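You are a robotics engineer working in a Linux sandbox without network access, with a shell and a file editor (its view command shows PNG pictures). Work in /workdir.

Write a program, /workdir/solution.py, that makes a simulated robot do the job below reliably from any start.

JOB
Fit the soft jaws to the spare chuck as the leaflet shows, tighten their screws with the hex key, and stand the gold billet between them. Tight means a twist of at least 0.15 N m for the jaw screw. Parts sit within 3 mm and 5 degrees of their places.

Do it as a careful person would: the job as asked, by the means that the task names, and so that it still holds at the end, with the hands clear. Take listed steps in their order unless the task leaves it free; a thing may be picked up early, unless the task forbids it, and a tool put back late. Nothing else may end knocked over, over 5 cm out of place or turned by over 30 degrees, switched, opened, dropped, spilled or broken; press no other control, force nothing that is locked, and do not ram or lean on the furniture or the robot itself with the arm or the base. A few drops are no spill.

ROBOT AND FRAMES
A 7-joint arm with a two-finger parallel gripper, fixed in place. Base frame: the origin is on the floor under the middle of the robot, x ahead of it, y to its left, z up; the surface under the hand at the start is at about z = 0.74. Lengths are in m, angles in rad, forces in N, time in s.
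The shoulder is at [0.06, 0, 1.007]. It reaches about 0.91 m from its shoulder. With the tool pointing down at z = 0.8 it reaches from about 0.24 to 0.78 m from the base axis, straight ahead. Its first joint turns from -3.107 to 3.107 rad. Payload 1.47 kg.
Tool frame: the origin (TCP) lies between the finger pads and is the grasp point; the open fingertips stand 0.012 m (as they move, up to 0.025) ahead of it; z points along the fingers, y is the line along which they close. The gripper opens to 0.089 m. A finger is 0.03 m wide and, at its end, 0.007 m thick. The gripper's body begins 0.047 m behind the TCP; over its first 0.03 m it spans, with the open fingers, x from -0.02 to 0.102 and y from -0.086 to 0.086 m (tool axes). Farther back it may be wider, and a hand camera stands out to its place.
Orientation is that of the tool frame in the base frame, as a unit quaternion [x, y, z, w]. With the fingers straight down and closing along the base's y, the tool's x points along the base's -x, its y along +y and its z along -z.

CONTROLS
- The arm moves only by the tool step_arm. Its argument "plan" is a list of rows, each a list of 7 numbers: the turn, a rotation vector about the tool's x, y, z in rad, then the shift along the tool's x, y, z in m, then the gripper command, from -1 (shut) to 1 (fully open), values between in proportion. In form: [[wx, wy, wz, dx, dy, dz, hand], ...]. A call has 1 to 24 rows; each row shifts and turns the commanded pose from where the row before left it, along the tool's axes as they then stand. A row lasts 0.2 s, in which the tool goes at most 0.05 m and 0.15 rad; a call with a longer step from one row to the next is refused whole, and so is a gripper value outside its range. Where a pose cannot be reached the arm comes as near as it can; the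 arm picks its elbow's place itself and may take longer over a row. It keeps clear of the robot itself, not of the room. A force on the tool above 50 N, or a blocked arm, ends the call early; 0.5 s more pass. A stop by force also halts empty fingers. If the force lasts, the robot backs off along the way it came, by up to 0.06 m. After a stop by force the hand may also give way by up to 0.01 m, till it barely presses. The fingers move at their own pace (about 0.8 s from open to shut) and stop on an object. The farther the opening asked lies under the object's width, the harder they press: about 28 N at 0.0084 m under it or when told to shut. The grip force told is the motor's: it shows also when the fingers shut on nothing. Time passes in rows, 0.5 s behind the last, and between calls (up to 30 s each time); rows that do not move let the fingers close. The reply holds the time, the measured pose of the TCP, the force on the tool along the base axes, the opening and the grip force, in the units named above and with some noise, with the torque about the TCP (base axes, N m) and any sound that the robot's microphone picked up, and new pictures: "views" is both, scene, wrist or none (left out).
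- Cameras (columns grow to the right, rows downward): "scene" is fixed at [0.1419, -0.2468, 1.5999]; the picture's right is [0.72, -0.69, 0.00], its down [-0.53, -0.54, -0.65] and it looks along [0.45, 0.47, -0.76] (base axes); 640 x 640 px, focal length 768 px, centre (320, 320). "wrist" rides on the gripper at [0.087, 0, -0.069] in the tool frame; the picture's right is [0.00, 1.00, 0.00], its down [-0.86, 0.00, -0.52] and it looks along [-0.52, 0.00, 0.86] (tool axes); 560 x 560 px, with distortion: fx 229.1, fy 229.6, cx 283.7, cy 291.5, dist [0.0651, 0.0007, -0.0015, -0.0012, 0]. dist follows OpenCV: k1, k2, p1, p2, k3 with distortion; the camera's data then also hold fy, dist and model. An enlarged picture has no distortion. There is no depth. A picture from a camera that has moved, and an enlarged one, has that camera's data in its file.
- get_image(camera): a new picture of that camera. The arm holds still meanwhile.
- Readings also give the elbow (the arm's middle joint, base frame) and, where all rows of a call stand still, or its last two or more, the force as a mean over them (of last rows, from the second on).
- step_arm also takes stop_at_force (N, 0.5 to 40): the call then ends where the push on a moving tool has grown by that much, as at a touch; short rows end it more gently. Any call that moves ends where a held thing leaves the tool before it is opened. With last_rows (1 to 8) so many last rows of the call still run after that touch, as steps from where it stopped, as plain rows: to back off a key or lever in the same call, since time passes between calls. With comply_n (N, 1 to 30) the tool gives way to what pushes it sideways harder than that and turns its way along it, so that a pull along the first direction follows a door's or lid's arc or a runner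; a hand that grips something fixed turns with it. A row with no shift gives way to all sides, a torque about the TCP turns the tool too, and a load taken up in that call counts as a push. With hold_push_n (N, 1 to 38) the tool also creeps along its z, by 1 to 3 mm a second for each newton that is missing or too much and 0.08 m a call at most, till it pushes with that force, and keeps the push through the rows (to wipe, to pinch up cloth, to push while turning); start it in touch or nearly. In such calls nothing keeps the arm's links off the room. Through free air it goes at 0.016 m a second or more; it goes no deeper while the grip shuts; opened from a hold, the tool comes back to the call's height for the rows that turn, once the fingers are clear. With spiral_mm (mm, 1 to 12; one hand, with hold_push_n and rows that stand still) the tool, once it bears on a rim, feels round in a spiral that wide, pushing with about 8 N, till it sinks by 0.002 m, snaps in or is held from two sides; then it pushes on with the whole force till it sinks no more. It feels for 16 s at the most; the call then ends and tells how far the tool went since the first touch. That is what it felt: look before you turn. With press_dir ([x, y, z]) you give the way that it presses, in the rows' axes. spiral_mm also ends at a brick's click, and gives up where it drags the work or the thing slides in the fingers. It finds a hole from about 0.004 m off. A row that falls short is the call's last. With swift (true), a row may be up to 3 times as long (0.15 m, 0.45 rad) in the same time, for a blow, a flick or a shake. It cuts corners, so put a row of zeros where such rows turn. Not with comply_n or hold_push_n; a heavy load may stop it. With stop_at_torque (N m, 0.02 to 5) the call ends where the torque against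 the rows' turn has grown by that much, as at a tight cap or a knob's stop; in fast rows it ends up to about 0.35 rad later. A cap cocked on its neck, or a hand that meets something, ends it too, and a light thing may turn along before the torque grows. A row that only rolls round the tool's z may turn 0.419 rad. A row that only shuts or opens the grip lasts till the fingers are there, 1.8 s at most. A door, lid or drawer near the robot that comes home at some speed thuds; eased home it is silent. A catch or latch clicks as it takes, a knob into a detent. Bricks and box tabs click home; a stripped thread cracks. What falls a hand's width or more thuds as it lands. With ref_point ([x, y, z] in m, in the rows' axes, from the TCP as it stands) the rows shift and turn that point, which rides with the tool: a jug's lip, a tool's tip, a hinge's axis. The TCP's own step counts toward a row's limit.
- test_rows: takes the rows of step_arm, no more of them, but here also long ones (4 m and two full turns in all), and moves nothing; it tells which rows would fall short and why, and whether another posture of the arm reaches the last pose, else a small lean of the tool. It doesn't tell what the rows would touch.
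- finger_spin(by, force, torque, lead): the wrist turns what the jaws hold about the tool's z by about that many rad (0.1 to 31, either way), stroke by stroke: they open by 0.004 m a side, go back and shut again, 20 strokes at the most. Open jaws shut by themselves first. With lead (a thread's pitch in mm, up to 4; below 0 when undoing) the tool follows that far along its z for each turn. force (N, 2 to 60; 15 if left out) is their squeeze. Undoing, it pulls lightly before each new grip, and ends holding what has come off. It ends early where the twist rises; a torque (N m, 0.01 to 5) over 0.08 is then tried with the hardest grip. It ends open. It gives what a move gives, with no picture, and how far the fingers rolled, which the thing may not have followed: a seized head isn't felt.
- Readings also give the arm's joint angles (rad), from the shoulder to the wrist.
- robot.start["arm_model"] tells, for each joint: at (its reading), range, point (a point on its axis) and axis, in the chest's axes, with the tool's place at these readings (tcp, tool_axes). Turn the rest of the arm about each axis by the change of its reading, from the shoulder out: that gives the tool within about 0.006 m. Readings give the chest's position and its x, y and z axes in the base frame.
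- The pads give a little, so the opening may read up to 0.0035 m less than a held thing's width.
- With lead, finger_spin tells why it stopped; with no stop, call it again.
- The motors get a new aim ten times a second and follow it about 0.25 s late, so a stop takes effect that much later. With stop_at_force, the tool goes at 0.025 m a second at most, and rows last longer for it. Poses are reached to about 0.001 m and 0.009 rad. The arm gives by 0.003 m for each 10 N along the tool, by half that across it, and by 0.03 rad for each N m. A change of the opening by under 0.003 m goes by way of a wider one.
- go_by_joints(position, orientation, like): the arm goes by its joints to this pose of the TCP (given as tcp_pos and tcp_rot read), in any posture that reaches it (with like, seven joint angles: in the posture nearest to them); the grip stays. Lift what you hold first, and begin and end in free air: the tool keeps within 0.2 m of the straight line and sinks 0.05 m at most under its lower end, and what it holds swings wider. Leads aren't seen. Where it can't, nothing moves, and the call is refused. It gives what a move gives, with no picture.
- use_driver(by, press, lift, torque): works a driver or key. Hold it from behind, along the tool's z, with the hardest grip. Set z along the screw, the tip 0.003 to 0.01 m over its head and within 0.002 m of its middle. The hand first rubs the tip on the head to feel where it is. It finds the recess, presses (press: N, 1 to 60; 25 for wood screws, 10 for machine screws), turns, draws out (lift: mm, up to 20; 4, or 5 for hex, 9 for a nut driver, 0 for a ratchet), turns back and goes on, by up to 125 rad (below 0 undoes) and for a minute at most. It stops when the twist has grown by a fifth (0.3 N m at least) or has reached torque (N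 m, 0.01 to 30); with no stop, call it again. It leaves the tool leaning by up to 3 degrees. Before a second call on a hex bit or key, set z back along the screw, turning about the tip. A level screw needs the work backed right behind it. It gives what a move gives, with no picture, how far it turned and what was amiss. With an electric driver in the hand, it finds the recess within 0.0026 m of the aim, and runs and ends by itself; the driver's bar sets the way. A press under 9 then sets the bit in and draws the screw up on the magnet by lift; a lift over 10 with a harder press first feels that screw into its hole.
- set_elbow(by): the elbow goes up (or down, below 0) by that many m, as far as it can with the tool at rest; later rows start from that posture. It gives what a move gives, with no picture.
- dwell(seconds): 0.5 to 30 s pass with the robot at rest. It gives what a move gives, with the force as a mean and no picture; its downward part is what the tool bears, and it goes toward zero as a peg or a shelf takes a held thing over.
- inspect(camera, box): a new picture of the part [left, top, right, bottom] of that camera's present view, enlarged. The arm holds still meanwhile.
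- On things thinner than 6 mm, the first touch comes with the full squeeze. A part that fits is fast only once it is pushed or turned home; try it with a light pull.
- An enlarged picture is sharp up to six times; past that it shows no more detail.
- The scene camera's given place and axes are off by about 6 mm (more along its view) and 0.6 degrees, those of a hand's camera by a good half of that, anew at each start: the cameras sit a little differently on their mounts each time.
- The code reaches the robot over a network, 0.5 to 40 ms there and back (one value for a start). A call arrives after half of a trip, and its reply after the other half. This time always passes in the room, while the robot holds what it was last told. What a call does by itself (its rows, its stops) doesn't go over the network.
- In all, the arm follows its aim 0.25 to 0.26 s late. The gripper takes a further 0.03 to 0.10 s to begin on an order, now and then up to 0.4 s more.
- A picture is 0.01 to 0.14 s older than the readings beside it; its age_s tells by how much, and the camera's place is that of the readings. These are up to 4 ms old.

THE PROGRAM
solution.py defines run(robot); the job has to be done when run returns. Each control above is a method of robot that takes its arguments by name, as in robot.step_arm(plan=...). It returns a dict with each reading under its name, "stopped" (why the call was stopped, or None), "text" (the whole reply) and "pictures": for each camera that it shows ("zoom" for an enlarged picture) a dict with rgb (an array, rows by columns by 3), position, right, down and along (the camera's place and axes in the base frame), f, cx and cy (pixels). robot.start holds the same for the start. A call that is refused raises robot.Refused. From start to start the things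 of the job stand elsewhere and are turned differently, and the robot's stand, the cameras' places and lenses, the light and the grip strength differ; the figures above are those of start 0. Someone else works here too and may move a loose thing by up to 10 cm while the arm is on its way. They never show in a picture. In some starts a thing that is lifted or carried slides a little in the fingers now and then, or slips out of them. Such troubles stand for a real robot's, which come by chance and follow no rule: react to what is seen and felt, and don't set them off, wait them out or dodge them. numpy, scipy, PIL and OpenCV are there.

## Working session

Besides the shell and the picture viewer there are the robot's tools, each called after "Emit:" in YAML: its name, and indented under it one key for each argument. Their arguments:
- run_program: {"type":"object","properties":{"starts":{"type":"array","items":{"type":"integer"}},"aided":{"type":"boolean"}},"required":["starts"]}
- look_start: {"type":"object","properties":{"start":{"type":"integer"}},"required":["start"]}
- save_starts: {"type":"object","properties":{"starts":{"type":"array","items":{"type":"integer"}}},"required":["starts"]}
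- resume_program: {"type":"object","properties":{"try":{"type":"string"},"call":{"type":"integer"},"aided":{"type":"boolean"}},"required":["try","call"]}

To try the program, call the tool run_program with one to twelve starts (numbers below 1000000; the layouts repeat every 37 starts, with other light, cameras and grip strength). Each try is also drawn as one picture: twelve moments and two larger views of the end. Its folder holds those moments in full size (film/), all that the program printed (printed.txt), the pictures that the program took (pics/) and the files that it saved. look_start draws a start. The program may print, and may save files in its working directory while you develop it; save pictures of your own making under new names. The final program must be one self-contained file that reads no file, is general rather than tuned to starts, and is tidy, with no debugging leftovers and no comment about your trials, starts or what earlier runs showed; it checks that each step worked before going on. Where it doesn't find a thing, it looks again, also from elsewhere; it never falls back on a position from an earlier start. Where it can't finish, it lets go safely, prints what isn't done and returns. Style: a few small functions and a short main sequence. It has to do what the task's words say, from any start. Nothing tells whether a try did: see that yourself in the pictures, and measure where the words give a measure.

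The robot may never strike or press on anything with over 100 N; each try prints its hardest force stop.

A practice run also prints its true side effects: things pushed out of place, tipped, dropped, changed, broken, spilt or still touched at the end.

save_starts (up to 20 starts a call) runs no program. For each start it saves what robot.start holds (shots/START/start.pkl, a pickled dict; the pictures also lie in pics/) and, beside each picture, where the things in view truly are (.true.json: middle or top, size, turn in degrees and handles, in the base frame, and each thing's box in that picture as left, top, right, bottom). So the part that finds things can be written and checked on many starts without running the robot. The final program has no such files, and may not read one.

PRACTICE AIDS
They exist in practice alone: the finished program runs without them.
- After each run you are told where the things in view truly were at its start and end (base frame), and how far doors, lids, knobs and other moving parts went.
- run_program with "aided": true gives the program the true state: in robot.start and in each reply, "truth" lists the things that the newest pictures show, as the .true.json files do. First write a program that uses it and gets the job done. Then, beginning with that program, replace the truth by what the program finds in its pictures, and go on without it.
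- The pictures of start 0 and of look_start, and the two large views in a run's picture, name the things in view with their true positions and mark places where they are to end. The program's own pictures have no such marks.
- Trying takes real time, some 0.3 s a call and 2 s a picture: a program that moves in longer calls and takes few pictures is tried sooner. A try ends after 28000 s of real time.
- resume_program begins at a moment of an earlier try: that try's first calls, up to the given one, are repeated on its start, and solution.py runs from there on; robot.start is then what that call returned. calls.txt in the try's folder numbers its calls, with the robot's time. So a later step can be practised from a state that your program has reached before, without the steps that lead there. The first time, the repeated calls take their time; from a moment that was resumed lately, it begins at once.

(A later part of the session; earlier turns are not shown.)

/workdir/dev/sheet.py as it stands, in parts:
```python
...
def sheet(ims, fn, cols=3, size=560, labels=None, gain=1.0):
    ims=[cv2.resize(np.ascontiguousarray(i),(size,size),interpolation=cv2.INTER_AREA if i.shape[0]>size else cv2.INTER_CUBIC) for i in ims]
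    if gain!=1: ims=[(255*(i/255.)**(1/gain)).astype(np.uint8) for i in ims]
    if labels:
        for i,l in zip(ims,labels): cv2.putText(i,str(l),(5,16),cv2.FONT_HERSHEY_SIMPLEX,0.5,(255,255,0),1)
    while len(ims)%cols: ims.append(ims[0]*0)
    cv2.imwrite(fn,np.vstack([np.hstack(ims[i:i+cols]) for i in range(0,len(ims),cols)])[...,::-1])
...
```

```bash
cd /workdir; cat src/h_plan.py
```

```text
# ---------------------------------------------------------------- planning

HOVER = 0.048
SPARE = 0.010
DROP_IN = 0.009
THIN = 0.009              # a hold this thin lets the thing swing, so it won't do for aiming at a hole
SMALL_TILTS, ALL_TILTS = np.radians([0, -10, 10, -20, 20]), np.radians(np.arange(-180, 180, 5))


@dataclass
class Plan:
    thing: Thing
    grasp: np.ndarray         # the tool in the thing's frame
    width: float
    goal: Thing


def laden(arm):
    """Points on the hand and its load, and how far each is to stay from other things."""
    points, margins = hand_shape(arm.gap, arm.gap)
    cargo = carry(arm.load.pose, arm.load.kind.skin) if arm.load else points[:0]
    return np.r_[points, cargo], np.r_[margins, np.zeros(len(cargo))]


def route(arm, bench, goal):
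    """The lowest way to a tool pose that is within reach and keeps the hand and its load clear; empty if there is none."""
    start, end, ends = arm.polar(), to_polar(goal[None])[0], np.array([arm.aim, goal])
    needed = min(0.015, bench.clearance(ends, *laden(arm)).min() - 0.001)
    ways = [[start, end]]
    for rise, radius in product((0, 0.03, 0.06, 0.1, 0.15), (1, 0.62, 0.5)):
        z = min(max(start[2], end[2]) + rise, 1.15)
        ways.append([start, *[np.r_[p[0], min(p[1], radius), z, p[3:]] for p in (start, end)], end])
    for way in ways:
        path = sweep(way)
        if norm(wrists(path), axis=1).max() < REACH + 0.003 and bends(path).min() > min(0.2, bends(ends).min() - 0.1):
            if bench.clearance(sweep(way, 0.3), *laden(arm)).min() >= needed:
                return path
    return []


def travel(arm, bench, goal):
    """Go to a tool pose; where the tool leans, the elbow is lifted now and then on the way."""
    arm.lift_elbow()
    path = route(arm, bench, goal)
    if not len(path):
        bench.snags.append(goal)
        raise Retry("there is no clear way")
    count = 8 if path[:, 2, 2].max() > -0.9 else 24
    for first in range(0, len(path), count):
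        if not arm.follow(path[first:first + count]):
            raise Retry(arm.reply["stopped"] or "the arm fell short")
        arm.lift_elbow()


def withdraw(arm, bench):
    """Lift the hand clear of everything."""
    arm.move(raised(arm.aim, 0.03), 0.012)
    with suppress(Retry):
        travel(arm, bench, from_polar([heading(bench.chuck), 0.42, 1.1, 0, 0, 0]))
    tidy_posture(arm, heading(bench.chuck))


def visit(arm, bench, poses):
    """Go to the first of these tool poses that is easy to get to; False if there is none."""
    if arm.askew() and not arm.load:
        withdraw(arm, bench)
    for pose in poses[reachable(poses) & (bends(poses) > 0.3) & (bench.clearance(poses, *laden(arm)) > 0.015)][:3]:
        with suppress(Retry):
            travel(arm, bench, pose)
            return True
    return False


def grasps(kind, hold, axes):
    """Grasps with these tool axes at many depths: the tool poses, the width held and how much the pads cover."""
    low, high = np.array(hold)
    spots = np.stack(np.meshgrid(*np.linspace(low, high, 17).T), -1).reshape(-1, 3)
    spots = (spots - (low + high) / 2) @ axes
    if kind.turns:
        width = np.ptp(spots[:, 1])
    else:
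        width, spots = high[0] - low[0], spots[norm((spots @ axes.T)[:, :2], axis=1) < 0.3 * high[0]]
    options = list(product(np.linspace(-1, 1.5, 21) * spots[:, 2].max(), (0, -0.004, 0.004, -0.008, 0.008, -0.012, 0.012)))
    poses = [frame((low + high) / 2, axes) @ frame([side, 0, depth - fingertip(width)]) for depth, side in options]
    cover = [np.mean((np.abs(spots[:, 0] - side) <= 0.015) & (spots[:, 2] <= depth + 1e-6) & (spots[:, 2] > depth - 0.036))
             * (1 - 15 * abs(side)) * (1 + depth) for depth, side in options]
    return np.array(poses), width, np.array(cover) / max(cover)


def strain(pose):
    """How awkward a tool pose is."""
    _, _, _, twist, *lean = to_polar(pose[None])[0]
    if norm(lean) > 1.1 or abs(twist) > TWIST:
        return np.inf
    cramp, stretch = 0.45 - bends(pose[None])[0], norm(wrists(raised(pose, HOVER)[None])) - REACH + 0.015
    return 1.5 * norm(lean) + 0.02 * twist ** 2 + 3 * max(cramp, 0) + 30 * np.clip(stretch, 0, 0.02)


def usable(bench, poses, width, but=None, slack=0.0):
    """Which of these tool poses can be reached from above, with room to open the fingers, and have not failed before."""
    good = reachable(poses) & reachable(frame([0, 0, HOVER]) @ poses)
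    for snag in bench.snags:
        good &= (norm((poses - snag)[:, :2, 3], axis=1) > 0.02) | (norm((poses - snag)[:, :3, :3], axis=(1, 2)) > 0.2)
    if good.any():
        good[good] = bench.clearance(poses[good], *hand_shape(min(width + SPARE, OPEN), width), but, slack) > 0
    return good


def choose(bench, things, goals, tilts, least_cover=0.25):
    """The easiest way to take one of the things to one of the goals with a single grasp, or None."""
    kind, options, best, least = things[0].kind, [], None, np.inf
    for thing, (*hold, closings), tilt in product(things, kind.holds, tilts):
        for closing in closings:
            anchor = frame(np.mean(hold, 0), turn(closing) @ pointing_down(0, tilt))
            cost = strain(thing.pose @ anchor) + 0.8 * (kind.turns and closing not in ALONG_Y)
            if cost < np.inf:
                options.append((cost, thing, hold, anchor))
    for cost, thing, hold, anchor in sorted(options, key=lambda option: option[0]):
        if cost > least:
            break
        poses, width, cover = grasps(kind, hold, anchor[:3, :3])
        good = cover >= least_cover
        good[good] = usable(bench, thing.pose @ poses[good], width)
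        poses = poses[good]
        cover = cover[good] * np.where(usable(bench, thing.pose @ poses, width, thing, 0.003), 1, 0.3) if good.any() else []
        ends = [(strain(goal.pose @ anchor) + 2 * cant(goal), goal)
                for goal in goals if good.any() and (width > THIN or not goal.sunk)]
        for extra, goal in sorted(ends, key=lambda end: end[0]):
            if cost + extra - np.log(cover.max()) >= least:
                break
            both = cover * usable(bench, goal.pose @ poses, width, thing)
            if both.any() and cost + extra - np.log(both.max()) < least:
                best, least = Plan(thing, poses[both.argmax()], width, goal), cost + extra - np.log(both.max())
    return best


def cant(thing):
    """How far a thing is from lying flat on one of its sides."""
    return np.arccos(min(np.abs(thing.pose[2, :3]).max(), 1))


def free_spot(bench, thing):
    """A place on the table near a thing, within easy reach and with room all round."""
    spots = carry(bench.chuck, [[x, y, TABLE] for x in np.arange(-0.18, 0.1, 0.02) for y in np.arange(-0.4, 0.41, 0.02)])
    room = distances(spots + [0, 0, 0.006], bench.solids(thing)[1:]).min(1)
    radius = norm((spots - SHOULDER)[:, :2], axis=1)
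    return spots[np.argmax(10 * np.minimum(room, 0.1) - 5 * np.maximum(np.abs(radius - 0.56) - 0.08, 0)
                           - norm(spots - thing.middle(), axis=1))]


def variants(places):
    """The poses in which things at these places look the same."""
    return [replace(place, pose=place.pose @ upright(yaw=yaw)) for place in places
            for yaw in np.arange(0, 6.28, 2 * np.pi / (place.kind.turns or 12))]


def slots(bench, kind):
    """Lists of places, the better first, in the empty holes that take a thing of this kind."""
    def empty(stand):
        return [hole for hole in bench.holes(stand) if all(norm(hole - t.pose[:3, 3]) > 0.012 for t in bench.rivals(kind))]

    if kind is SCREW:
        yield variants([Thing(SCREW, raised(frame(hole), DROP_IN), RACK.height - HOLE_FLOOR - DROP_IN)
                        for hole in empty(RACK)])
    if kind is HEX_KEY:
        for stand, yaws in ((HOLDER, [0]), (RACK, np.arange(0, 6.28, np.pi / 6)), (HOLDER, np.arange(0, 6.28, np.pi / 6))):
            yield [Thing(HEX_KEY, upright(*hole, (bench.key_yaw or 0) + yaw), stand.height - HOLE_FLOOR, stand is RACK)
                   for hole in empty(stand) for yaw in yaws]


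def stopovers(bench, thing):
    """Lists of places, the better first, where a thing can be put to be taken anew."""
    kind, spot = thing.kind, free_spot(bench, thing)
    yaws = bearing_of(spot) + np.radians([45, -45, 135, -135, 75, -75, 105, -105, 15, -15, 165, -165])
    yield from slots(bench, kind)
    if not kind.stand:
        cants = [(0, 0, 0)] + [(0.4, 0, 0), (-0.4, 0, 0), (0, 0.4, 0), (0, -0.4, 0)] * (not thing.stands_up())
        yield [resting(kind, spot, cant).moved(0, 0, 0, yaw) for cant in cants for yaw in yaws]
    if not thing.stands_up():
        lying = [resting(kind, spot, np.array(kind.falls[0]) * more) for more in (1, -1, 1.25, -1.25)]
        as_it_is = [resting(kind, spot, Rotation.from_matrix(thing.pose[:3, :3]).as_rotvec())]
        for ways in (lying, as_it_is):
            yield [t.moved(0, 0, 0, bearing_of(spot) + yaw - np.arctan2(-t.pose[1, 2], -t.pose[0, 2]))
                   for t in ways for yaw in (0.9, -0.9, 1.3, -1.3)]
        yield [t.moved(0, 0, 0, yaw) for t in as_it_is + lying for yaw in yaws]


def plan_stopover(bench, thing):
    """The way to the best other place where a thing can be put to be taken anew, or None."""
    for places in stopovers(bench, thing) if choose(bench, [thing], [thing], ALL_TILTS) else ():
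        plan = choose(bench, [thing], [p for p in places if norm(p.pose - thing.pose) > 0.05], ALL_TILTS)
        if plan:
            return plan


def drag_merit(bench, thing, shift):
    """How much room and ease of reach a thing has after sliding by a shift; -inf if it would run into something."""
    foot, end = thing.corners()[:, 2].min(), thing.middle() + shift
    walls = [(into, half, radius) for into, half, radius in bench.solids(thing)
             if inv(into)[2, 3] + np.abs(into[:3, 2]) @ half > foot + 0.004]
    room = distances(carry(thing.pose, thing.kind.skin) + np.linspace(0, shift, 12)[:, None], walls).min(2)
    freedom = np.minimum(room, 0.003).sum(1)
    if freedom.min() < freedom[0] - 0.002:
        return -np.inf
    falls = distances(np.r_[end[:2], foot], bench.solids(thing)).min() > 0.015
    remote = max(abs(norm((end - SHOULDER)[:2]) - 0.52) - 0.12, 0)
    return 10 * min(room[-1].min(), 0.035) - 4 * remote - 0.5 * norm(shift) - 0.3 * falls


def ridge(thing):
    """Points on top of a thing's chief parts: their middles first, then towards their ends."""
    for share, (corners, _) in product((0, 0.7, -0.7), thing.kind.parts[:2]):
        placed = carry(thing.pose, corners)
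        spread = (placed - placed.mean(0))[:, :2]
        length = np.linalg.svd(spread)[2][0]
        yield np.r_[placed.mean(0)[:2] + share * length * (spread @ length).max(), placed[:, 2].max()]


def plan_drag(bench, thing):
    """A tool pose with the shut fingertips on top of a thing, and the best shift by which they can drag it, or None."""
    bearing = bearing_of(thing.middle())
    stances = [frame(axes=pointing_down(bearing + twist, tilt)) @ frame([0.015 * np.sign(tilt), 0, -fingertip(0)])
               for twist in np.arange(-2.4, 2.5, 0.4) for tilt in (0, 0.35, -0.35, 0.7, -0.7, 1.0)]
    touches = np.array([pose for top in ridge(thing) for pose in sorted(frame(top) @ stances, key=strain)])
    touches = touches[usable(bench, touches, -SPARE, thing)]
    shifts = [length * np.array([np.cos(a), np.sin(a), 0]) for a in np.arange(0, 6.28, np.pi / 12)
              for length in (0.015, 0.03, 0.05, 0.08, 0.14)]
    merits = np.array([drag_merit(bench, thing, shift) for shift in shifts])
    for k in np.argsort(-merits)[:np.isfinite(merits).sum() if len(touches) else 0]:
        good = np.all([usable(bench, frame(share * shifts[k]) @ touches, -SPARE, thing)
                       for share in (0.25, 0.5, 0.75, 1)], 0)
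        if good.any():
            return touches[good][0], shifts[k]
```

```bash
cd /workdir; cat src/i_handle.py src/j_job.py
```

```text
# ---------------------------------------------------------------- handling

def relocate(arm, thing, span=0.008, least=0.45):
    """Look closely at a thing that should be here, and measure where it is."""
    view = arm.look_at(thing.corners(), span + 0.007)
    yaws = np.arange(-0.24, 0.25, 0.08) if thing.kind.turns else [0]
    found = search([view], [thing.moved(0, 0, 0, yaw) for yaw in yaws], span * (1 + thing.wobbly), 0.001)
    found, share = refine([view], found)
    DEBUG("relocate", arm, thing, found, share)
    if share < least:
        raise Retry(f"the {thing.kind.name} is not where it should be")
    return found


def see_tip(arm, shaft):
    """Where the end of the hex key's shaft shows on its support, and whether it shows clearly."""
    view, foot = arm.look_at(shaft.corners()[:6], 0.025), shaft.pose[:3, 3]
    ahead = view.project(foot) - view.project(shaft.middle())
    ahead /= norm(ahead)
    end = view.project(foot) + ahead * 0.003 / view.grain(foot)
    (offset,), (strength,) = find_steps(view, "dark", end[None], ahead[None], 0.014 / view.grain(foot))
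    if strength < 0.06:
        return foot, False
    shift = view.point_at(end + offset * ahead, foot[2]) - view.point_at(end, foot[2])
    found, share = refine([view], shaft.moved(*shift), (0.0012, 0.0005))
    DEBUG("relocate", arm, shaft, found, share)
    return found.pose[:3, 3], share > 0.15


def feel_tip(arm, bench, key):
    """Stand the hex key like this on a flat spot and measure how it has slid and pitched; False if its tip is hidden."""
    seat = key @ inv(held(arm))
    travel(arm, bench, raised(seat, 0.022))
    if arm.move(raised(seat, -0.008), 0.005, stop_at_force=4):
        raise Retry("the hex key's tip met nothing")
    was = arm.pose @ held(arm)
    was = raised(was, key[2, 3] - was[2, 3])
    arm.load = Thing(HEX_KEY, inv(arm.pose) @ was)
    tip, seen = see_tip(arm, Thing(SHAFT, was))
    axis = Thing(HEX_KEY, was).core() - tip
    arm.load = Thing(HEX_KEY, inv(arm.pose) @ frame(tip, turn(np.cross(was[:3, 2], axis / norm(axis))) @ was[:3, :3]))
    DEBUG("tip", arm, was, arm.pose @ arm.load.pose)
    arm.move(raised(arm.aim, 0.022), 0.012)
    return seen


def held(arm):
    """The load in tool terms, if it is still there."""
    if not arm.load:
        raise Retry("the hand has lost its load")
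    return arm.load.pose


def backed(pose, height):
    """A tool pose drawn back as near to straight up as the flat of the fingers allows."""
    return frame(height * (np.array([0, 0, 1]) - pose[2, 1] * pose[:3, 1])) @ pose


def pick(arm, bench, plan):
    """Take a thing up."""
    kind = plan.thing.kind
    arm.grip(plan.width + SPARE)
    if arm.askew():
        withdraw(arm, bench)
    travel(arm, bench, backed(plan.thing.pose @ plan.grasp, HOVER))
    bench.loose.remove(plan.thing)
    bench.handled.add(kind)
    bench.origin = plan.thing if kind is JAW and cant(plan.thing) > 0.1 else relocate(arm, plan.thing)
    goal = bench.origin.pose @ plan.grasp
    arm.move(backed(goal, HOVER))
    bench.snags.append(goal)
    if not arm.move(backed(goal, 0.001), stop_at_force=5) or not arm.settle(goal):
        raise Retry(f"the fingers met something on the way to the {kind.name}")
    miss = inv(arm.pose) @ goal
    arm.grip(0)
    DEBUG("grip", arm, plan)
    if not -0.004 < arm.gap - plan.width < 0.002:
        arm.grip(max(arm.gap, plan.width) + SPARE)
        raise Retry(f"the fingers did not close on the {kind.name}")
    bench.snags.pop()
    pitch = Rotation.from_matrix(miss[:3, :3]).as_rotvec() * [0, 1, 0]
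    arm.load = Thing(kind, screwed(miss[:3, 3] * [1, 0, 1], pitch) @ inv(plan.grasp))
    if kind is HEX_KEY and bench.key_yaw is None:
        bench.key_yaw = heading(bench.origin.pose)
    lift = np.array(line(arm.aim, raised(goal, max(HOVER, plan.thing.sunk + 0.042)), 0.012))
    if not arm.follow(lift[norm(wrists(lift), axis=1) < REACH + 0.003]) or not arm.load:
        raise Retry(f"the {kind.name} did not come up")


def lower(arm, seat, depth):
    """Lower the load into a seat of this depth, feeling for the seat if it catches; True if it went in."""
    def short():
        return arm.pose[2, 3] - seat[2, 3]

    slack = min(0.65 * depth, 0.008) if depth else 0.03
    if arm.move(raised(seat, depth + 0.005), stop_at_force=5):
        arm.settle(raised(seat, depth + 0.004))
        arm.move(raised(arm.aim, -depth - 0.008), 0.002, stop_at_force=5)
    DEBUG("lowered", arm, seat)
    for width in (3, 6):
        if depth and arm.load and short() > slack:
            arm.act("step_arm", plan=[[0, 0, 0, 0, 0, 0, arm.hand]] * 10, hold_push_n=8, spiral_mm=width,
                    press_dir=(-arm.pose[2, :3]).tolist())
            DEBUG("spiral", arm, seat)
    return arm.load and short() < slack


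def aim_at_hole(arm, bench, goal, stand):
    """Look past the load at the stand of a place; returns the place as it then is."""
    axes = (goal.pose @ inv(held(arm)))[:3, :3]
    if not visit(arm, bench, np.array([arm.viewpoint(stand.middle(), axes, d) for d in np.arange(0.18, 0.4, 0.02)])):
        travel(arm, bench, raised(goal.pose @ inv(held(arm)), HOVER))
    bench.loose.remove(stand)
    try:
        found = relocate(arm, stand, least=0.6)
    except Retry:
        bench.loose += spot(bench, [arm.look_at(stand.corners(), 0.11)], stand.kind)[:1]
        raise
    bench.loose.append(found)
    goal = replace(goal, pose=frame(carry(found.pose @ inv(stand.pose), goal.pose[:3, 3]), goal.pose[:3, :3]))
    sight = np.linspace(arm.camera[:3, 3], held(arm)[:3, 3], 100)
    if goal.kind is HEX_KEY and distances(sight, arm.load.solids())[:, 0].min() > 0.001:
        aside = min(0.015 * axes[:, 1], -0.015 * axes[:, 1], key=lambda shift: shift @ (goal.middle() - SHOULDER))
        feel_tip(arm, bench, frame(aside + [0, 0, goal.sunk]) @ goal.pose)
    return goal


def put(arm, bench, goal):
    """Carry the load to a place, seat it there and let go; returns it as it is then seen."""
    if bench.stand_of(goal):
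        goal = aim_at_hole(arm, bench, goal, bench.stand_of(goal))
    seat = goal.pose @ inv(held(arm))
    travel(arm, bench, raised(seat, min(goal.sunk + 0.02, HOVER) if goal.sunk else HOVER))
    seated = lower(arm, seat, goal.sunk)
    if seated:
        arm.grip(arm.gap + SPARE)
    arm.move(raised(arm.aim, HOVER - max(arm.aim[2, 3] - seat[2, 3], 0)), 0.012)
    if not seated:
        raise Retry(f"the {goal.kind.name} did not go into its place")
    return relocate(arm, settled(goal))


def settled(thing):
    """How a thing that is let go like this comes to rest."""
    if thing.kind is SCREW and 0 < thing.sunk < 0.02:
        return Thing(SCREW, raised(thing.pose, -DROP_IN), thing.sunk + DROP_IN)
    if cant(thing) < 0.2:
        return thing
    axis = np.abs(thing.pose[2, :3]).argmax()
    hinge = np.cross(thing.pose[:3, axis] * np.sign(thing.pose[2, axis]), [0, 0, 1])
    edge = thing.corners()[thing.corners()[:, 2].argmin()]
    return Thing(thing.kind, screwed(edge, hinge * cant(thing) / norm(hinge)) @ frame(-edge) @ thing.pose)


def haven(arm, bench, rank):
    """A place for the load: for the first three ranks in a stand or where it came from, else on the bare table."""
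    def easiest(places):
        seats = {place: place.pose @ inv(arm.load.pose) for place in places}
        places = [place for place, seat in seats.items() if strain(seat) < np.inf and usable(bench, seat[None], arm.gap)[0]]
        return sorted(places, key=lambda place: strain(seats[place]))[:1]

    load = Thing(arm.load.kind, arm.pose @ arm.load.pose)
    homes = [*(slots(bench, load.kind) if arm.gap > THIN else ()), [] if bench.origin.sunk else [bench.origin]]
    options = [place for places in homes if rank < 3 for place in easiest(places)]
    if not options:
        anywhere = resting(load.kind, free_spot(bench, load), Rotation.from_matrix(load.pose[:3, :3]).as_rotvec())
        options = easiest([anywhere.moved(0, 0, 0, yaw) for yaw in np.arange(0, 6.28, 0.5)])
    if not options:
        raise Retry(f"there is no place to put the {load.kind.name} down")
    return options[rank % len(options)]


def put_down(arm, bench):
    """Free the hand, with two tries at each place."""
    for attempt in range(8):
        try:
            bench.loose.append(put(arm, bench, haven(arm, bench, attempt // 2)))
            return
        except Retry:
            if not arm.load or attempt == 7:
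                raise


def drag(arm, bench, thing):
    """Press on a thing that the fingers cannot get round, drag it to a better place and see how it then lies."""
    plan = not thing.sunk and plan_drag(bench, thing)
    if not plan:
        bench.snags.clear()
        raise Retry(f"there is no way to take the {thing.kind.name}")
    touch, shift = plan
    arm.grip(0)
    travel(arm, bench, raised(touch, HOVER))
    bench.loose.remove(thing)
    bench.handled.add(thing.kind)
    bench.snags.append(touch)
    if not arm.move(raised(touch, -0.010), 0.005, stop_at_force=3):
        row = [0, 0, 0, *(shift @ arm.aim[:3, :3] / 24).tolist(), arm.hand]
        arm.act("step_arm", plan=[row] * 24, hold_push_n=4, press_dir=(-arm.aim[2, :3]).tolist(), stop_at_force=15)
    DEBUG("dragged", arm, (shift * 1000).round(), ((arm.pose - touch)[:3, 3] * 1000).round(), f"tilt {np.degrees(np.arccos(-touch[2,2])):.0f}")
    arm.move(raised(arm.aim, HOVER), 0.012)
    track_down(arm, bench, thing.kind, [thing.moved(*shift * (0.5 if thing.kind is SCREW else 1))])


def take(arm, bench, kind, planner):
    """Take up a thing of this kind as the planner says; if it finds no way, first bring the thing to a handier place."""
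    for _ in range(6):
        things = bench.nearest(kind)
        standing = [thing for thing in things if thing.stands_up()]
        plan = standing and planner(standing)
        if plan:
            pick(arm, bench, plan)
            return plan.goal
        plan = plan_stopover(bench, things[0])
        if plan:
            pick(arm, bench, plan)
            bench.loose.append(put(arm, bench, plan.goal))
        else:
            drag(arm, bench, things[0])
    raise Retry(f"the {kind.name} could not be taken up")


# ---------------------------------------------------------------- the job

TORQUE = 0.3
STROKE = 5.2
DRIVER_DEPTH = 0.038
PATIENCE = 20


def fit_part(arm, bench, kind):
    """Bring one more thing of this kind to its place on the chuck."""
    place = take(arm, bench, kind, lambda things: choose(bench, things, variants(bench.places(kind)), SMALL_TILTS, 0.35))
    if not sits(put(arm, bench, place), place):
        raise Retry(f"the {kind.name} does not sit right")
    bench.fitted.append(place)


def plan_driver(bench, key):
    """A grasp on the hex key from straight behind, or None."""
    width, length = np.ptp(HEX_KEY.corners, axis=0)[1:]
    options = [frame([0, 0, length - DRIVER_DEPTH + fingertip(width)], pointing_down(yaw)) for yaw in (0, np.pi)]
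    options = [grasp for grasp in options if usable(bench, (key.pose @ grasp)[None], width)[0]]
    return options and Plan(key, min(options, key=lambda grasp: strain(key.pose @ grasp)), width, key)


def wound_back(arm, point):
    """The hex key upright with its tip at a point, and the hand turned back for a stroke."""
    return upright(*point, heading(frame(axes=pointing_down(bearing_of(point) + STROKE / 2)) @ held(arm)))


def ready_driver(arm, bench):
    """Have the hex key straight and deep in the hand, and know where its tip is."""
    spot = carry(bench.chuck @ upright(yaw=2 * np.pi / 3), [0.066, 0, JAW_TOP])
    for _ in range(3):
        if not arm.load:
            take(arm, bench, HEX_KEY, lambda keys: plan_driver(bench, keys[0]))
        seen = feel_tip(arm, bench, wound_back(arm, spot))
        depth = HEX_KEY.height + fingertip(arm.gap) - held(arm)[2, 3]
        if seen and abs(held(arm)[0, 2]) < 0.08 and depth > 0.018:
            return
        put_down(arm, bench)
    raise Retry("the hex key does not stay straight in the hand")


def twist_screw(arm, angle, step, torque):
    """Press on the hex key and turn it clockwise about its tip; True if the twist has grown by this torque."""
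    count = round(angle / step)
    for first in range(0, count, 24):
        row = [*(-step * arm.aim[2, :3]).tolist(), 0, 0, 0, arm.hand]
        arm.act("step_arm", plan=[row] * min(count - first, 24), ref_point=held(arm)[:3, 3].tolist(),
                hold_push_n=6, stop_at_torque=torque)
        DEBUG("twist", arm)
        if arm.reply["stopped"]:
            return "torque" in arm.reply["stopped"]
    return False


def tighten(arm, bench, screw):
    """Run a screw down with the hex key, stroke by stroke, until it is home and tight."""
    head = carry(screw.pose, [0, 0, SCREW.height])
    for _ in range(16):
        ready_driver(arm, bench)
        seat = wound_back(arm, head) @ inv(held(arm))
        travel(arm, bench, raised(seat, 0.012))
        arm.settle(raised(seat, 0.004))
        arm.move(raised(arm.aim, -0.022), 0.002, stop_at_force=4)
        DEBUG("head", arm, head)
        tight = twist_screw(arm, STROKE, 0.11, TORQUE)
        sunk = arm.pose[2, 3] - seat[2, 3]
        arm.move(raised(arm.aim, 0.012 - sunk), 0.004)
        if tight and sunk < SCREW_HOME - SCREW_LOOSE:
            bench.tight.append(screw)
            return
    raise Retry("a screw does not come tight")


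def key_is_home(bench):
    return any(thing.kind is HEX_KEY and thing.sunk and not thing.wobbly for thing in bench.loose)


def stow_key(arm, bench):
    """Return the hex key to its holder, by way of the rack if the holder is too far for the hand as it holds the key."""
    if arm.load:
        put_down(arm, bench)
    if not key_is_home(bench):
        place = take(arm, bench, HEX_KEY, lambda keys: choose(bench, keys, next(slots(bench, HEX_KEY)), ALL_TILTS))
        bench.loose.append(put(arm, bench, place))


def to_do(bench):
    """What is still to be done, in its order: words, step and arguments."""
    steps = [(f"fit a {kind.name}", fit_part, kind) for kind in (KEY, JAW, SCREW) for _ in bench.places(kind)]
    screws = [thing for thing in bench.fitted + bench.places(SCREW) if thing.kind is SCREW]
    steps += [("tighten a screw", tighten, screw) for screw in screws if screw not in bench.tight]
    steps += [("put the hex key back", stow_key)] * (not key_is_home(bench))
    return steps + [("stand the billet between the jaws", fit_part, BILLET)] * len(bench.places(BILLET))


def work(arm, bench):
    """Do the steps one by one; after a mishap, look over the bench anew and free the hand before going on."""
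    mishaps, known = 0, False
    while to_do(bench) and mishaps < PATIENCE:
        try:
            if not known:
                if arm.load:
                    put_down(arm, bench)
                withdraw(arm, bench)
                survey(arm, bench)
                known = True
            else:
                _, step, *arguments = to_do(bench)[0]
                step(arm, bench, *arguments)
                mishaps = 0
        except (Retry, ValueError, arm.robot.Refused) as mishap:
            print(f"{mishap}; looking again")
            mishaps, known = mishaps + 1, False


def let_go(arm, bench):
    """Set down whatever is still held, as a last resort right under the hand, and lift the hand clear."""
    with suppress(Retry, ValueError, arm.robot.Refused):
        if arm.load:
            put_down(arm, bench)
    if arm.load:
        arm.move(raised(arm.aim, -0.4), stop_at_force=4)
        arm.grip(arm.gap + SPARE)
    withdraw(arm, bench)


def run(robot):
    arm = Arm(robot)
    chuck = find_chuck(arm)
    if not chuck:
        print("Nothing is done: the chuck was not found.")
        return
    bench = Bench(chuck)
    work(arm, bench)
    let_go(arm, bench)
    print("Not done: " + ", ".join(words for words, *_ in to_do(bench)) if to_do(bench) else "Done.")
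```

```bash
cd /workdir; cat dev/build.sh dev/final.sh; wc -l dev/dbg.py dev/inject.py dev/record.py dev/chuckdrop.py dev/hexdrop.py dev/sheet.py dev/lib.py; cat dev/dbg.py; cat dev/sheet.py
```

```text
#!/bin/bash
cd /workdir
cat src/[a-z]_*.py dev/dbg.py "${1:-dev/exp.py}" > solution.py && python3 -m py_compile solution.py
#!/bin/bash
cd /workdir
cat src/[a-z]_*.py | grep -v 'DEBUG(' > solution.py && python3 -m py_compile solution.py && wc solution.py
   83 dev/dbg.py
   63 dev/inject.py
   36 dev/record.py
   42 dev/chuckdrop.py
   52 dev/hexdrop.py
   13 dev/sheet.py
   50 dev/lib.py
  339 total

# ================= debug layer (development only) =================
import pickle, time as _time
np.set_printoptions(suppress=True, precision=2, linewidth=200)
LOG = []; HEAD = np.zeros(3)
_print = print
def dprint(*a):
    with open('dbg.txt', 'a') as fh: _print(*a, file=fh)
def print(*a):
    _print(*a); dprint('>>', *a)
class Spy:
    def __init__(self, robot):
        self._r = robot; self.start = robot.start; self.Refused = robot.Refused; self.n = 0; self.last = robot.start
    def __getattr__(self, name):
        f = getattr(self._r, name)
        def call(**kw):
            r = f(**kw); self.n += 1
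            if 'tcp_pos' in r: self.last = r
            if r.get('pictures'):
                pic = dict(list(r['pictures'].values())[0]); rgb = pic.pop('rgb')
                LOG.append(dict(n=self.n, pic=pic, png=cv2.imencode('.png', rgb)[1], truth=r.get('truth'), tcp=self.last['tcp_pos'], rot=self.last['tcp_rot'], gap=self.last['finger_gap'], t=self.last['t'], joints=self.last['joint angles']))
                with open('log.pkl', 'ab') as fh: pickle.dump(LOG[-1], fh)
            odd = {k: v for k, v in r.items() if k.startswith(('heard', 'out of', 'turned', 'the tool went'))}
            st = r.get('stopped')
            if odd or (st and 'as was asked' not in st):
                dprint(f'   [{self.n} t={r.get("t")} {name}]', st or '', odd or '', 'p', r.get('tcp_pos'), 'gap', r.get('finger_gap'), 'J', np.round(self.last['joint angles'], 1))
            return r
        return call
NAMES = {KEY: 'brass drive key', JAW: 'soft jaw', SCREW: 'jaw screw', HEX_KEY: 'red-handled hex key', BILLET: 'anodized setting billet', RACK: 'screw rack', HOLDER: 'key holder', SHAFT: 'red-handled hex key'}
MID = {KEY: [0, 0, .009], JAW: [.0063, 0, .015], SCREW: [0, 0, .0215], HEX_KEY: [0, 0, .058], BILLET: [0, 0, .03], RACK: [0, 0, .014], HOLDER: [0, 0, .02], SHAFT: [0, 0, .058]}
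def vs_truth(thing):
    T = [t for t in (LOG[-1]['truth'] or []) if t['name'] == NAMES[thing.kind]]
    if not T: return None
    c = carry(thing.pose, MID[thing.kind]); t = min(T, key=lambda t: norm(c - t['centre']))
    dy = (np.degrees(heading(thing.pose)) - t['yaw'] + 90) % 180 - 90 if thing.kind.turns else 0
    return np.r_[(c - t['centre']) * 1000, dy].round(1)
def flat(t): return t.kind.name, t.pose, t.sunk, t.wobbly
def dump(b): return dict(chuck=b.chuck, leaflet=b.leaflet, loose=[flat(t) for t in b.loose], fitted=[flat(t) for t in b.fitted], handled=[k.name for k in b.handled], key_yaw=b.key_yaw)
_follow = Arm.follow
def follow(self, path, **limits):
    ok = _follow(self, path, **limits)
    if not ok and not self.reply['stopped']:
        dprint(self.robot.n, 'SHORT', (inv(self.pose) @ path[-1])[:3, 3].round(3), len(path), 'polar', to_polar(self.pose[None])[0], 'J', np.round(self.joints, 1), [l for l in self.reply['text'].split('\n') if 'short' in l or 'reach' in l])
    return ok
Arm.follow = follow
def DEBUG(what, arm, *a):
    n = f'{arm.robot.n} t{arm.reply["t"]:.0f}'
    if what in ('relocate', 'hold'):
        with open('things.pkl', 'ab') as fh: pickle.dump((what, len(LOG) - 1, 'shaft' if a[0].kind is SHAFT else a[0].kind.name, a[0].pose, a[0].sunk, a[1].pose, arm.mount, arm.pose), fh)
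    if what == 'relocate' and a[0].kind is SHAFT and a[2] > 0.1: pass
    elif what == 'relocate':
        dprint(n, 'see', a[0].kind.name, 'moved', ((a[1].pose - a[0].pose)[:2, 3] * 1000).round(1), f'{np.degrees(apart(a[0].pose, a[1].pose)[1]):.1f} share {a[2]:.2f} err', vs_truth(a[1]))
    elif what == 'hold':
        dprint(n, '  hold', (a[3] * [1000, 1000, 57.3]).round(1), f'share {a[2]:.2f} err0', vs_truth(a[0]), 'err', vs_truth(a[1]))
    elif what == 'survey':
        with open('cases.pkl', 'ab') as fh: pickle.dump(('survey', list(range(len(LOG)))[-400:], [v.told for v in a[1]], dump(a[0]), arm.mount), fh)
    elif what == 'examine':
        b = a[1]
        if b:
            with open('things.pkl', 'ab') as fh:
                for i in range(len(a[2])): pickle.dump((what, len(LOG) - 1 - i, b.kind.name, a[0].pose, b.sunk, b.pose, arm.mount, arm.pose), fh)
            with open('cases.pkl', 'ab') as fh: pickle.dump(('examine', list(range(len(LOG)))[-len(a[2]):], flat(a[0]), flat(b), dump(a[3]), arm.mount), fh)
        dprint(n, 'examine', a[0].kind.name, ((inv(a[3].chuck) @ frame(a[0].middle()))[:3, 3] * 1000).round(), 'up', a[0].pose[2, :3].round(), '->', *([b.pose[2, :3].round(2), contrasts(a[2], b), 'err', vs_truth(b)] if b else []))
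    elif what == 'traced':
        with open('cases.pkl', 'ab') as fh: pickle.dump(('traced', list(range(len(LOG)))[-len(a[2]):], flat(a[0]), flat(a[0]), dump(a[3]), arm.mount), fh)
        dprint(n, 'traced', ((inv(a[3].chuck) @ frame(a[0].middle()))[:3, 3] * 1000).round(), 'up', a[0].pose[2, :3].round(2), f'{a[1]:.2f} err', vs_truth(a[0]))
    elif what == 'tip':
        l = inv(arm.pose) @ a[1]; was = inv(arm.pose) @ a[0]
        dprint(n, '  tip', (l[:3, 3] * 1000).round(1), 'change', ((l - was)[:3, 3] * 1000).round(1), f'pitch {np.degrees(l[0, 2]):.1f} err', vs_truth(Thing(HEX_KEY, a[1])), 'screws', [(round(t['centre'][2] * 1000), t['yaw']) for t in LOG[-1]['truth'] or [] if t['name'] == 'jaw screw'])
    elif what in ('head', 'twist'):
        if what == 'head': HEAD[:] = a[0]
        if arm.load: dprint(n, '   ', what, (((arm.pose @ arm.load.pose)[:3, 3] - HEAD) * 1000).round(1), 'F', arm.reply['contact_force'], 'M', arm.reply['moment'], f'J3 {arm.joints[2]:.1f}')
    elif what == 'grip':
        dprint(n, f'  grip gap {arm.gap*1000:.1f}/{a[0].width*1000:.0f} tilt {np.degrees(np.arccos(min(1,-arm.pose[2,2]))):.0f} bend {bends(arm.pose[None])[0]:.1f} J', np.round(arm.joints, 1))
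    elif what in ('lowered', 'spiral'):
        dprint(n, ' ', what, ((arm.pose - a[0])[:3, 3] * 1000).round(1), 'F', arm.reply['contact_force'])
    elif what != 'driver': dprint(n, what, *a)
_run = run
def run(robot):
    import traceback
    try: _run(Spy(robot))
    except Exception as e:
        dprint(traceback.format_exc()); _print('CRASH', repr(e), traceback.extract_tb(e.__traceback__)[-1][1:3])
import cv2,numpy as np,pickle,sys
def sheet(ims, fn, cols=3, size=560, labels=None, gain=1.0):
    ims=[cv2.resize(np.ascontiguousarray(i),(size,size),interpolation=cv2.INTER_AREA if i.shape[0]>size else cv2.INTER_CUBIC) for i in ims]
    if gain!=1: ims=[(255*(i/255.)**(1/gain)).astype(np.uint8) for i in ims]
    if labels:
        for i,l in zip(ims,labels): cv2.putText(i,str(l),(5,16),cv2.FONT_HERSHEY_SIMPLEX,0.5,(255,255,0),1)
    while len(ims)%cols: ims.append(ims[0]*0)
    cv2.imwrite(fn,np.vstack([np.hstack(ims[i:i+cols]) for i in range(0,len(ims),cols)])[...,::-1])
if __name__=='__main__':
    L=pickle.load(open(sys.argv[1],'rb'))
    names=sys.argv[2].split(',')
    S=[l for l in L if l['name'] in names or names==['all']]
    sheet([l['pic']['rgb'] for l in S],'/workdir/tmp/a.png',int(sys.argv[3]) if len(sys.argv)>3 else 3,int(sys.argv[4]) if len(sys.argv)>4 else 560,[l['name'] for l in S],1.4)
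```

```bash
cd /workdir; ls runs/042_start1033/pics | grep png | tr '\n' ' ' | sed 's/_zoom.png//g' | cut -c1-1600; echo; grep -n inspect runs/042_start1033/calls.txt | awk '{printf "%s@%s ", $1,$2}' | sed 's/[0-9]*://g' | cut -c1-1500
```

```text
000_scene.png 000_wrist.png 005 009 012 016 021 025 028 038 042 045 049 055 088 093 1002 1005 1008 1011 1016 1023 1031 1040 1047 1054 1060 1065 1069 1092 1095 1099 1103 1109 1116 111 1123 1133 1141 1148 1154 1160 1168 116 1184 1187 1190 1193 1201 1210 1217 1224 1231 1238 1245 1253 1258 1279 1282 1285 1288 1294 1301 1308 1320 1326 1333 1339 1345 1362 1370 1382 1389 1400 1407 1419 1426 1434 1437 1440 1443 1449 1458 1464 1469 1474 1481 1489 1496 1501 1507 150 1510 1513 1516 1522 1531 1537 1544 154 1551 1558 1565 1570 1573 1576 1580 1584 1594 1597 1602 1609 1616 1623 1629 1636 1643 1648 1653 1660 1672 1679 1687 1690 1693 1696 1703 1712 1718 1725 1731 1737 1744 1749 1757 1763 1771 1774 1778 1783 1788 1796 1803 1810 1816 1823 1830 1835 1845 1852 1862 1865 1868 186 1871 1876 1885 1892 1898 1904 1911 1917 191 1924 1929 1946 1949 1952 1955 1961 1970 1977 1983 1989 1996 2002 2008 2014 2028 2031 2034 2037 2042 2051 2059 2065 2071 2078 2084 2089 2094 210 2117 2120 2123 2126 2131 2139 2148 2158 2165 216 2173 2179 2185 2193 2196 2200 2204 2209 2217 2223 2229 2235 2244 2250 2257 2265 2269 2273 2277 2288 2291 2296 2303 2310 2316 2322 2328 2334 2339 2344 2350 2356 2362 2365 2368 2371 2375 2381 2390 2400 2406 2412 2419 2426 2431 245 250 283 288 313 316 320 325 329 339 346 354 362 369 375 383 389 396 402 429 433 453 459 479 482 486 489 494 504 512 519 526 534 540 546 555 570 573 576 580 585 592 599 610 616 622 630 637 644 665 668 671 674 679 686 694 703 710 717 725 732 745 753 766 773 788 795 803 817 820 823 826 831 838 845 853 859 866 873 880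 885 905 908 912 916 922 929 937 944 951 958 965 9

4@7.7 7@13.4 10@16.1 13@18.9 17@26.8 20@29.7 23@32.2 31@45.6 34@48.5 37@52.0 40@54.6 44@68.2 72@102.3 76@107.3 91@134.6 95@141.8 125@174.5 129@178.6 158@209.2 162@216.8 180@240.4 185@248.8 212@277.7 217@284.2 248@317.4 252@324.2 276@352.4 279@356.1 283@360.4 287@364.5 291@373.3 300@385.7 307@398.2 314@410.0 321@422.5 328@433.2 334@444.0 341@454.9 347@466.1 353@476.0 359@487.0 385@515.8 389@519.9 408@543.2 413@553.8 433@576.8 436@579.9 439@583.4 442@586.0 447@595.6 457@609.0 464@621.1 471@632.3 478@644.0 485@654.8 491@666.1 497@676.2 505@693.0 520@711.8 523@715.0 526@718.9 529@721.9 534@731.7 541@742.5 548@755.3 558@769.2 564@779.8 570@789.7 577@801.7 584@812.5 591@828.0 611@850.4 614@853.3 617@856.8 620@859.4 625@868.8 632@879.6 639@891.7 648@904.5 655@916.4 662@927.4 669@939.0 676@949.7 689@980.2 696@990.9 709@1018.2 716@1029.2 730@1057.0 737@1067.9 745@1090.2 758@1108.6 761@1111.6 764@1115.9 767@1119.2 772@1130.0 779@1141.1 786@1153.4 793@1164.1 799@1174.9 806@1185.5 813@1198.4 820@1208.9 824@1217.6 844@1240.7 847@1243.6 851@1248.0 855@1251.8 861@1263.5 868@1274.5 875@1286.7 882@1297.7 889@1309.6 896@1320.4 903@1332.5 910@1343.0 915@1354.4 939@1380.3 942@1384.0 945@1387.5 948@1390.5 953@1399.7 960@1411.3 967@1423.9 976@1436.8 983@1448.2 990@1459.1 996@1470.0 1001@1477.3 1005@1486.6 1027@1510.1 1030@1513.2 1034@1517.5 1038@1521.6 1044@1532.1 1051@1542.9 1058@1555.5 1068@1569.3 1075@1581.0 1082@1592.0 1088@1602.4 1094@1612.4 1102@1629.9 1118@1649.0 1121@1652.1 1124@1655.6 112
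```

```bash
cd /workdir; cat > dev/pics.py <<'E'
import sys,glob,cv2
sys.path.insert(0,'/workdir/dev')
from sheet import sheet
d=sys.argv[1]; ns=sys.argv[2].split(',')
ims=[cv2.imread(f'/workdir/runs/{d}/pics/{int(n):03d}_zoom.png')[...,::-1] for n in ns]
sheet(ims,'/workdir/tmp/'+(sys.argv[5] if len(sys.argv)>5 else 'a')+'.png',int(sys.argv[3]),int(sys.argv[4]),ns,1.4)
E
python3 dev/pics.py 042_start1033 283,288,313,316,320,325,329,339,346,354,362,369,375,383,389,396,402,429,433,453 5 340 s1033a
```

```text
(no output)
```

View /workdir/tmp/s1033a.png

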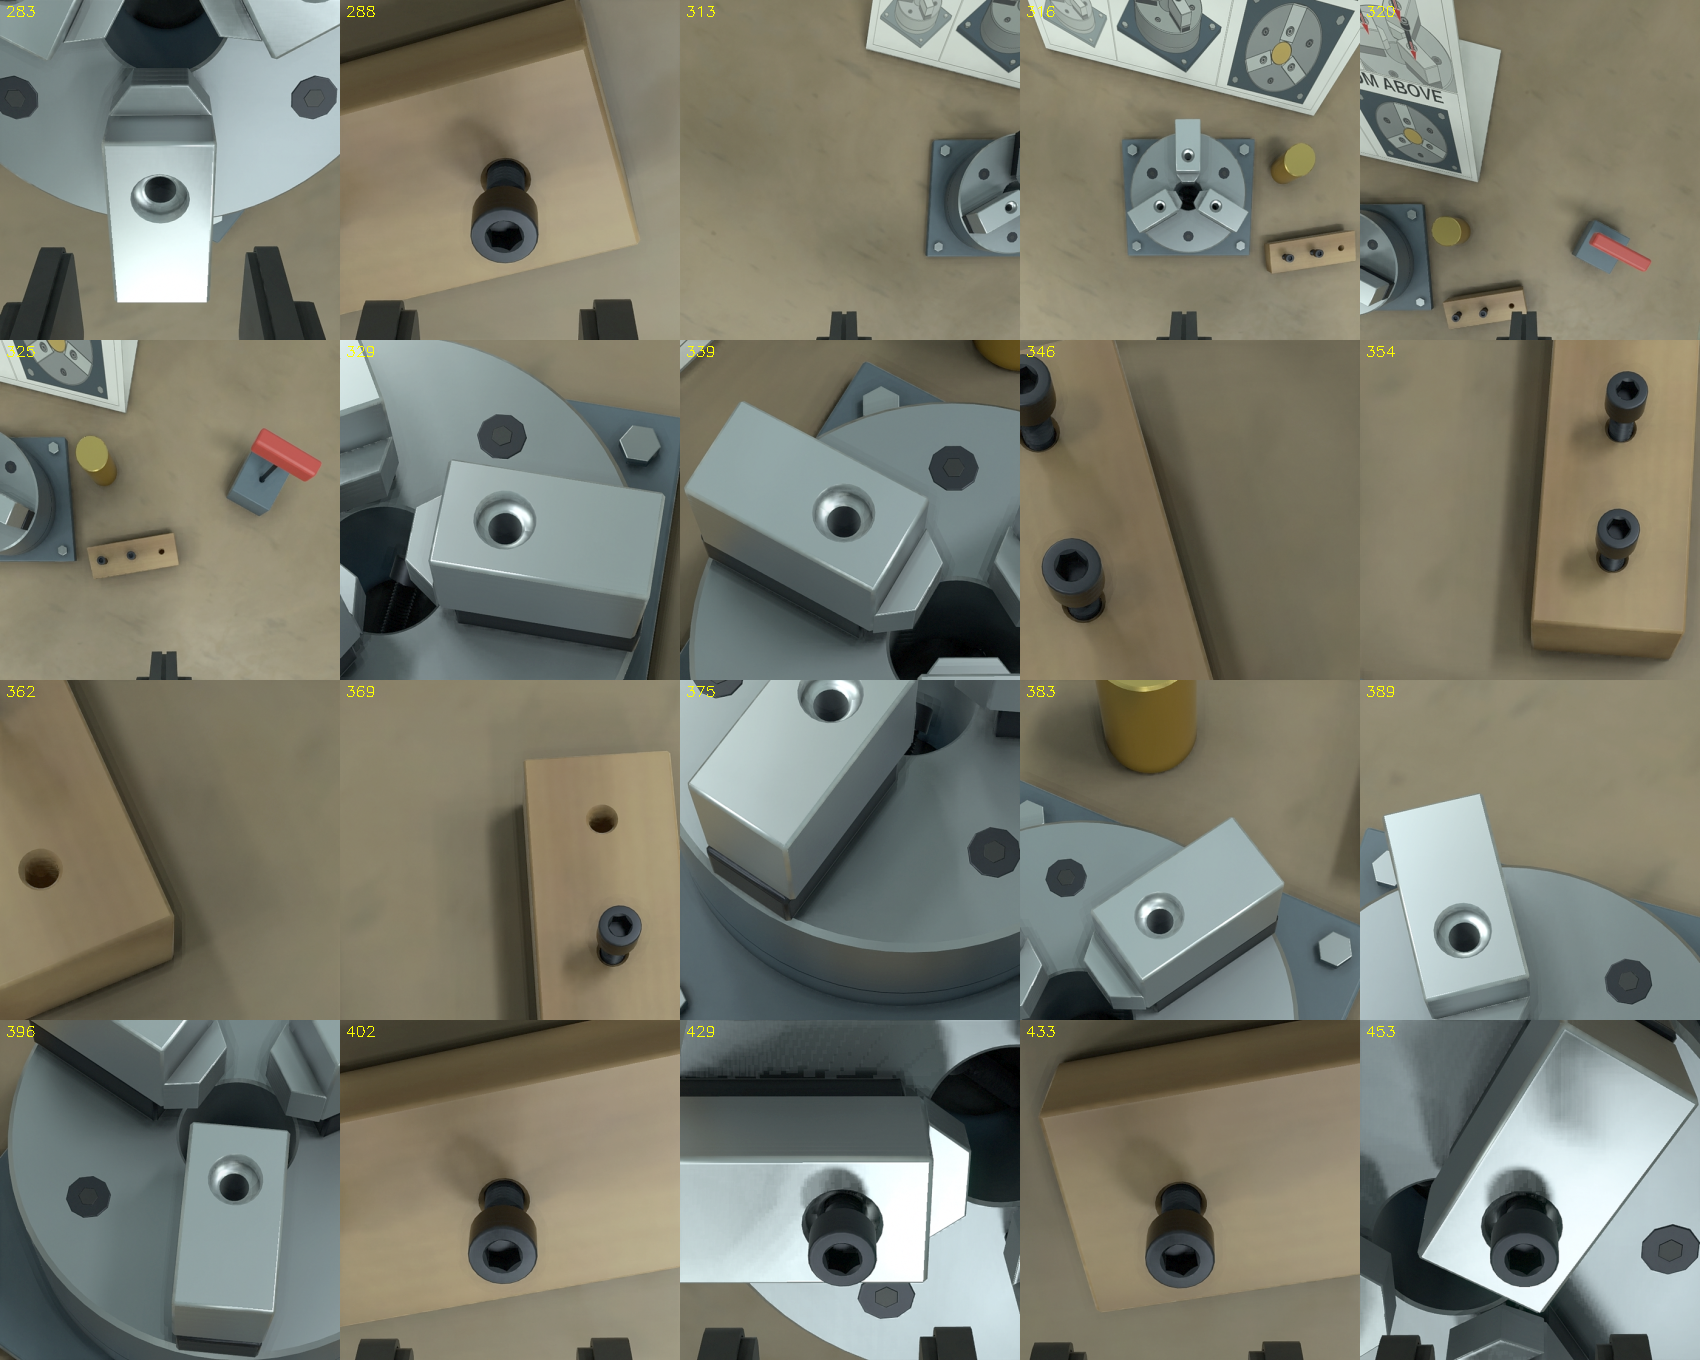

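```bash
cd /workdir; python3 dev/pics.py 042_start1033 494,504,512,519,526,534,540,546,555,644,732,745,753,766,773,788,795,803,880,885 5 300 s1033b; for s in 1002 1034; do ls runs/042_start$s/pics | grep zoom.png | sed 's/_zoom.png//g' | sort -n | tr '\n' ' '; echo; done
```

```text
008 011 015 018 023 027 030 042 045 049 052 057 084 089 121 126 168 173 201 206 240 245 273 277 311 315 340 344 362 366 388 406 429 452 477 502 527 543 568 581 598 619 643 669 695 709 724 740 745 750 755 761 766 788 794 797 800 803 809 817 823 847 855 865 867 872 876 888 897 900 903 906 910 918 924 939 961 985 1008 1025 1050 1065 1090 1114 1127 1131 1152 1157 1194 
006 010 013 017 022 026 029 039 044 047 051 057 080 083 087 090 097 108 114 143 148 179 184 209 212 215 218 226 235 240 267 272 295 299 325 328 332 336 344 351 357 381 384 387 390 397 405 411 417 420 423 426 431 437 441 469 473 498 502 524 526 532 536 539 542 547 554 561 588 592 623 634 641 654 661 673 681 686 709 728 733 771 775 789 812 833 848 868 891 916 933 958 982 999 1004 1008 1018 1022 1034 1057 1081 1102 1126 1144 1157 1181 1200 1220 1245 1250 1254 1275 1279 1301 1316 1339 1360 1373 1377 1394 1398 1420 
```

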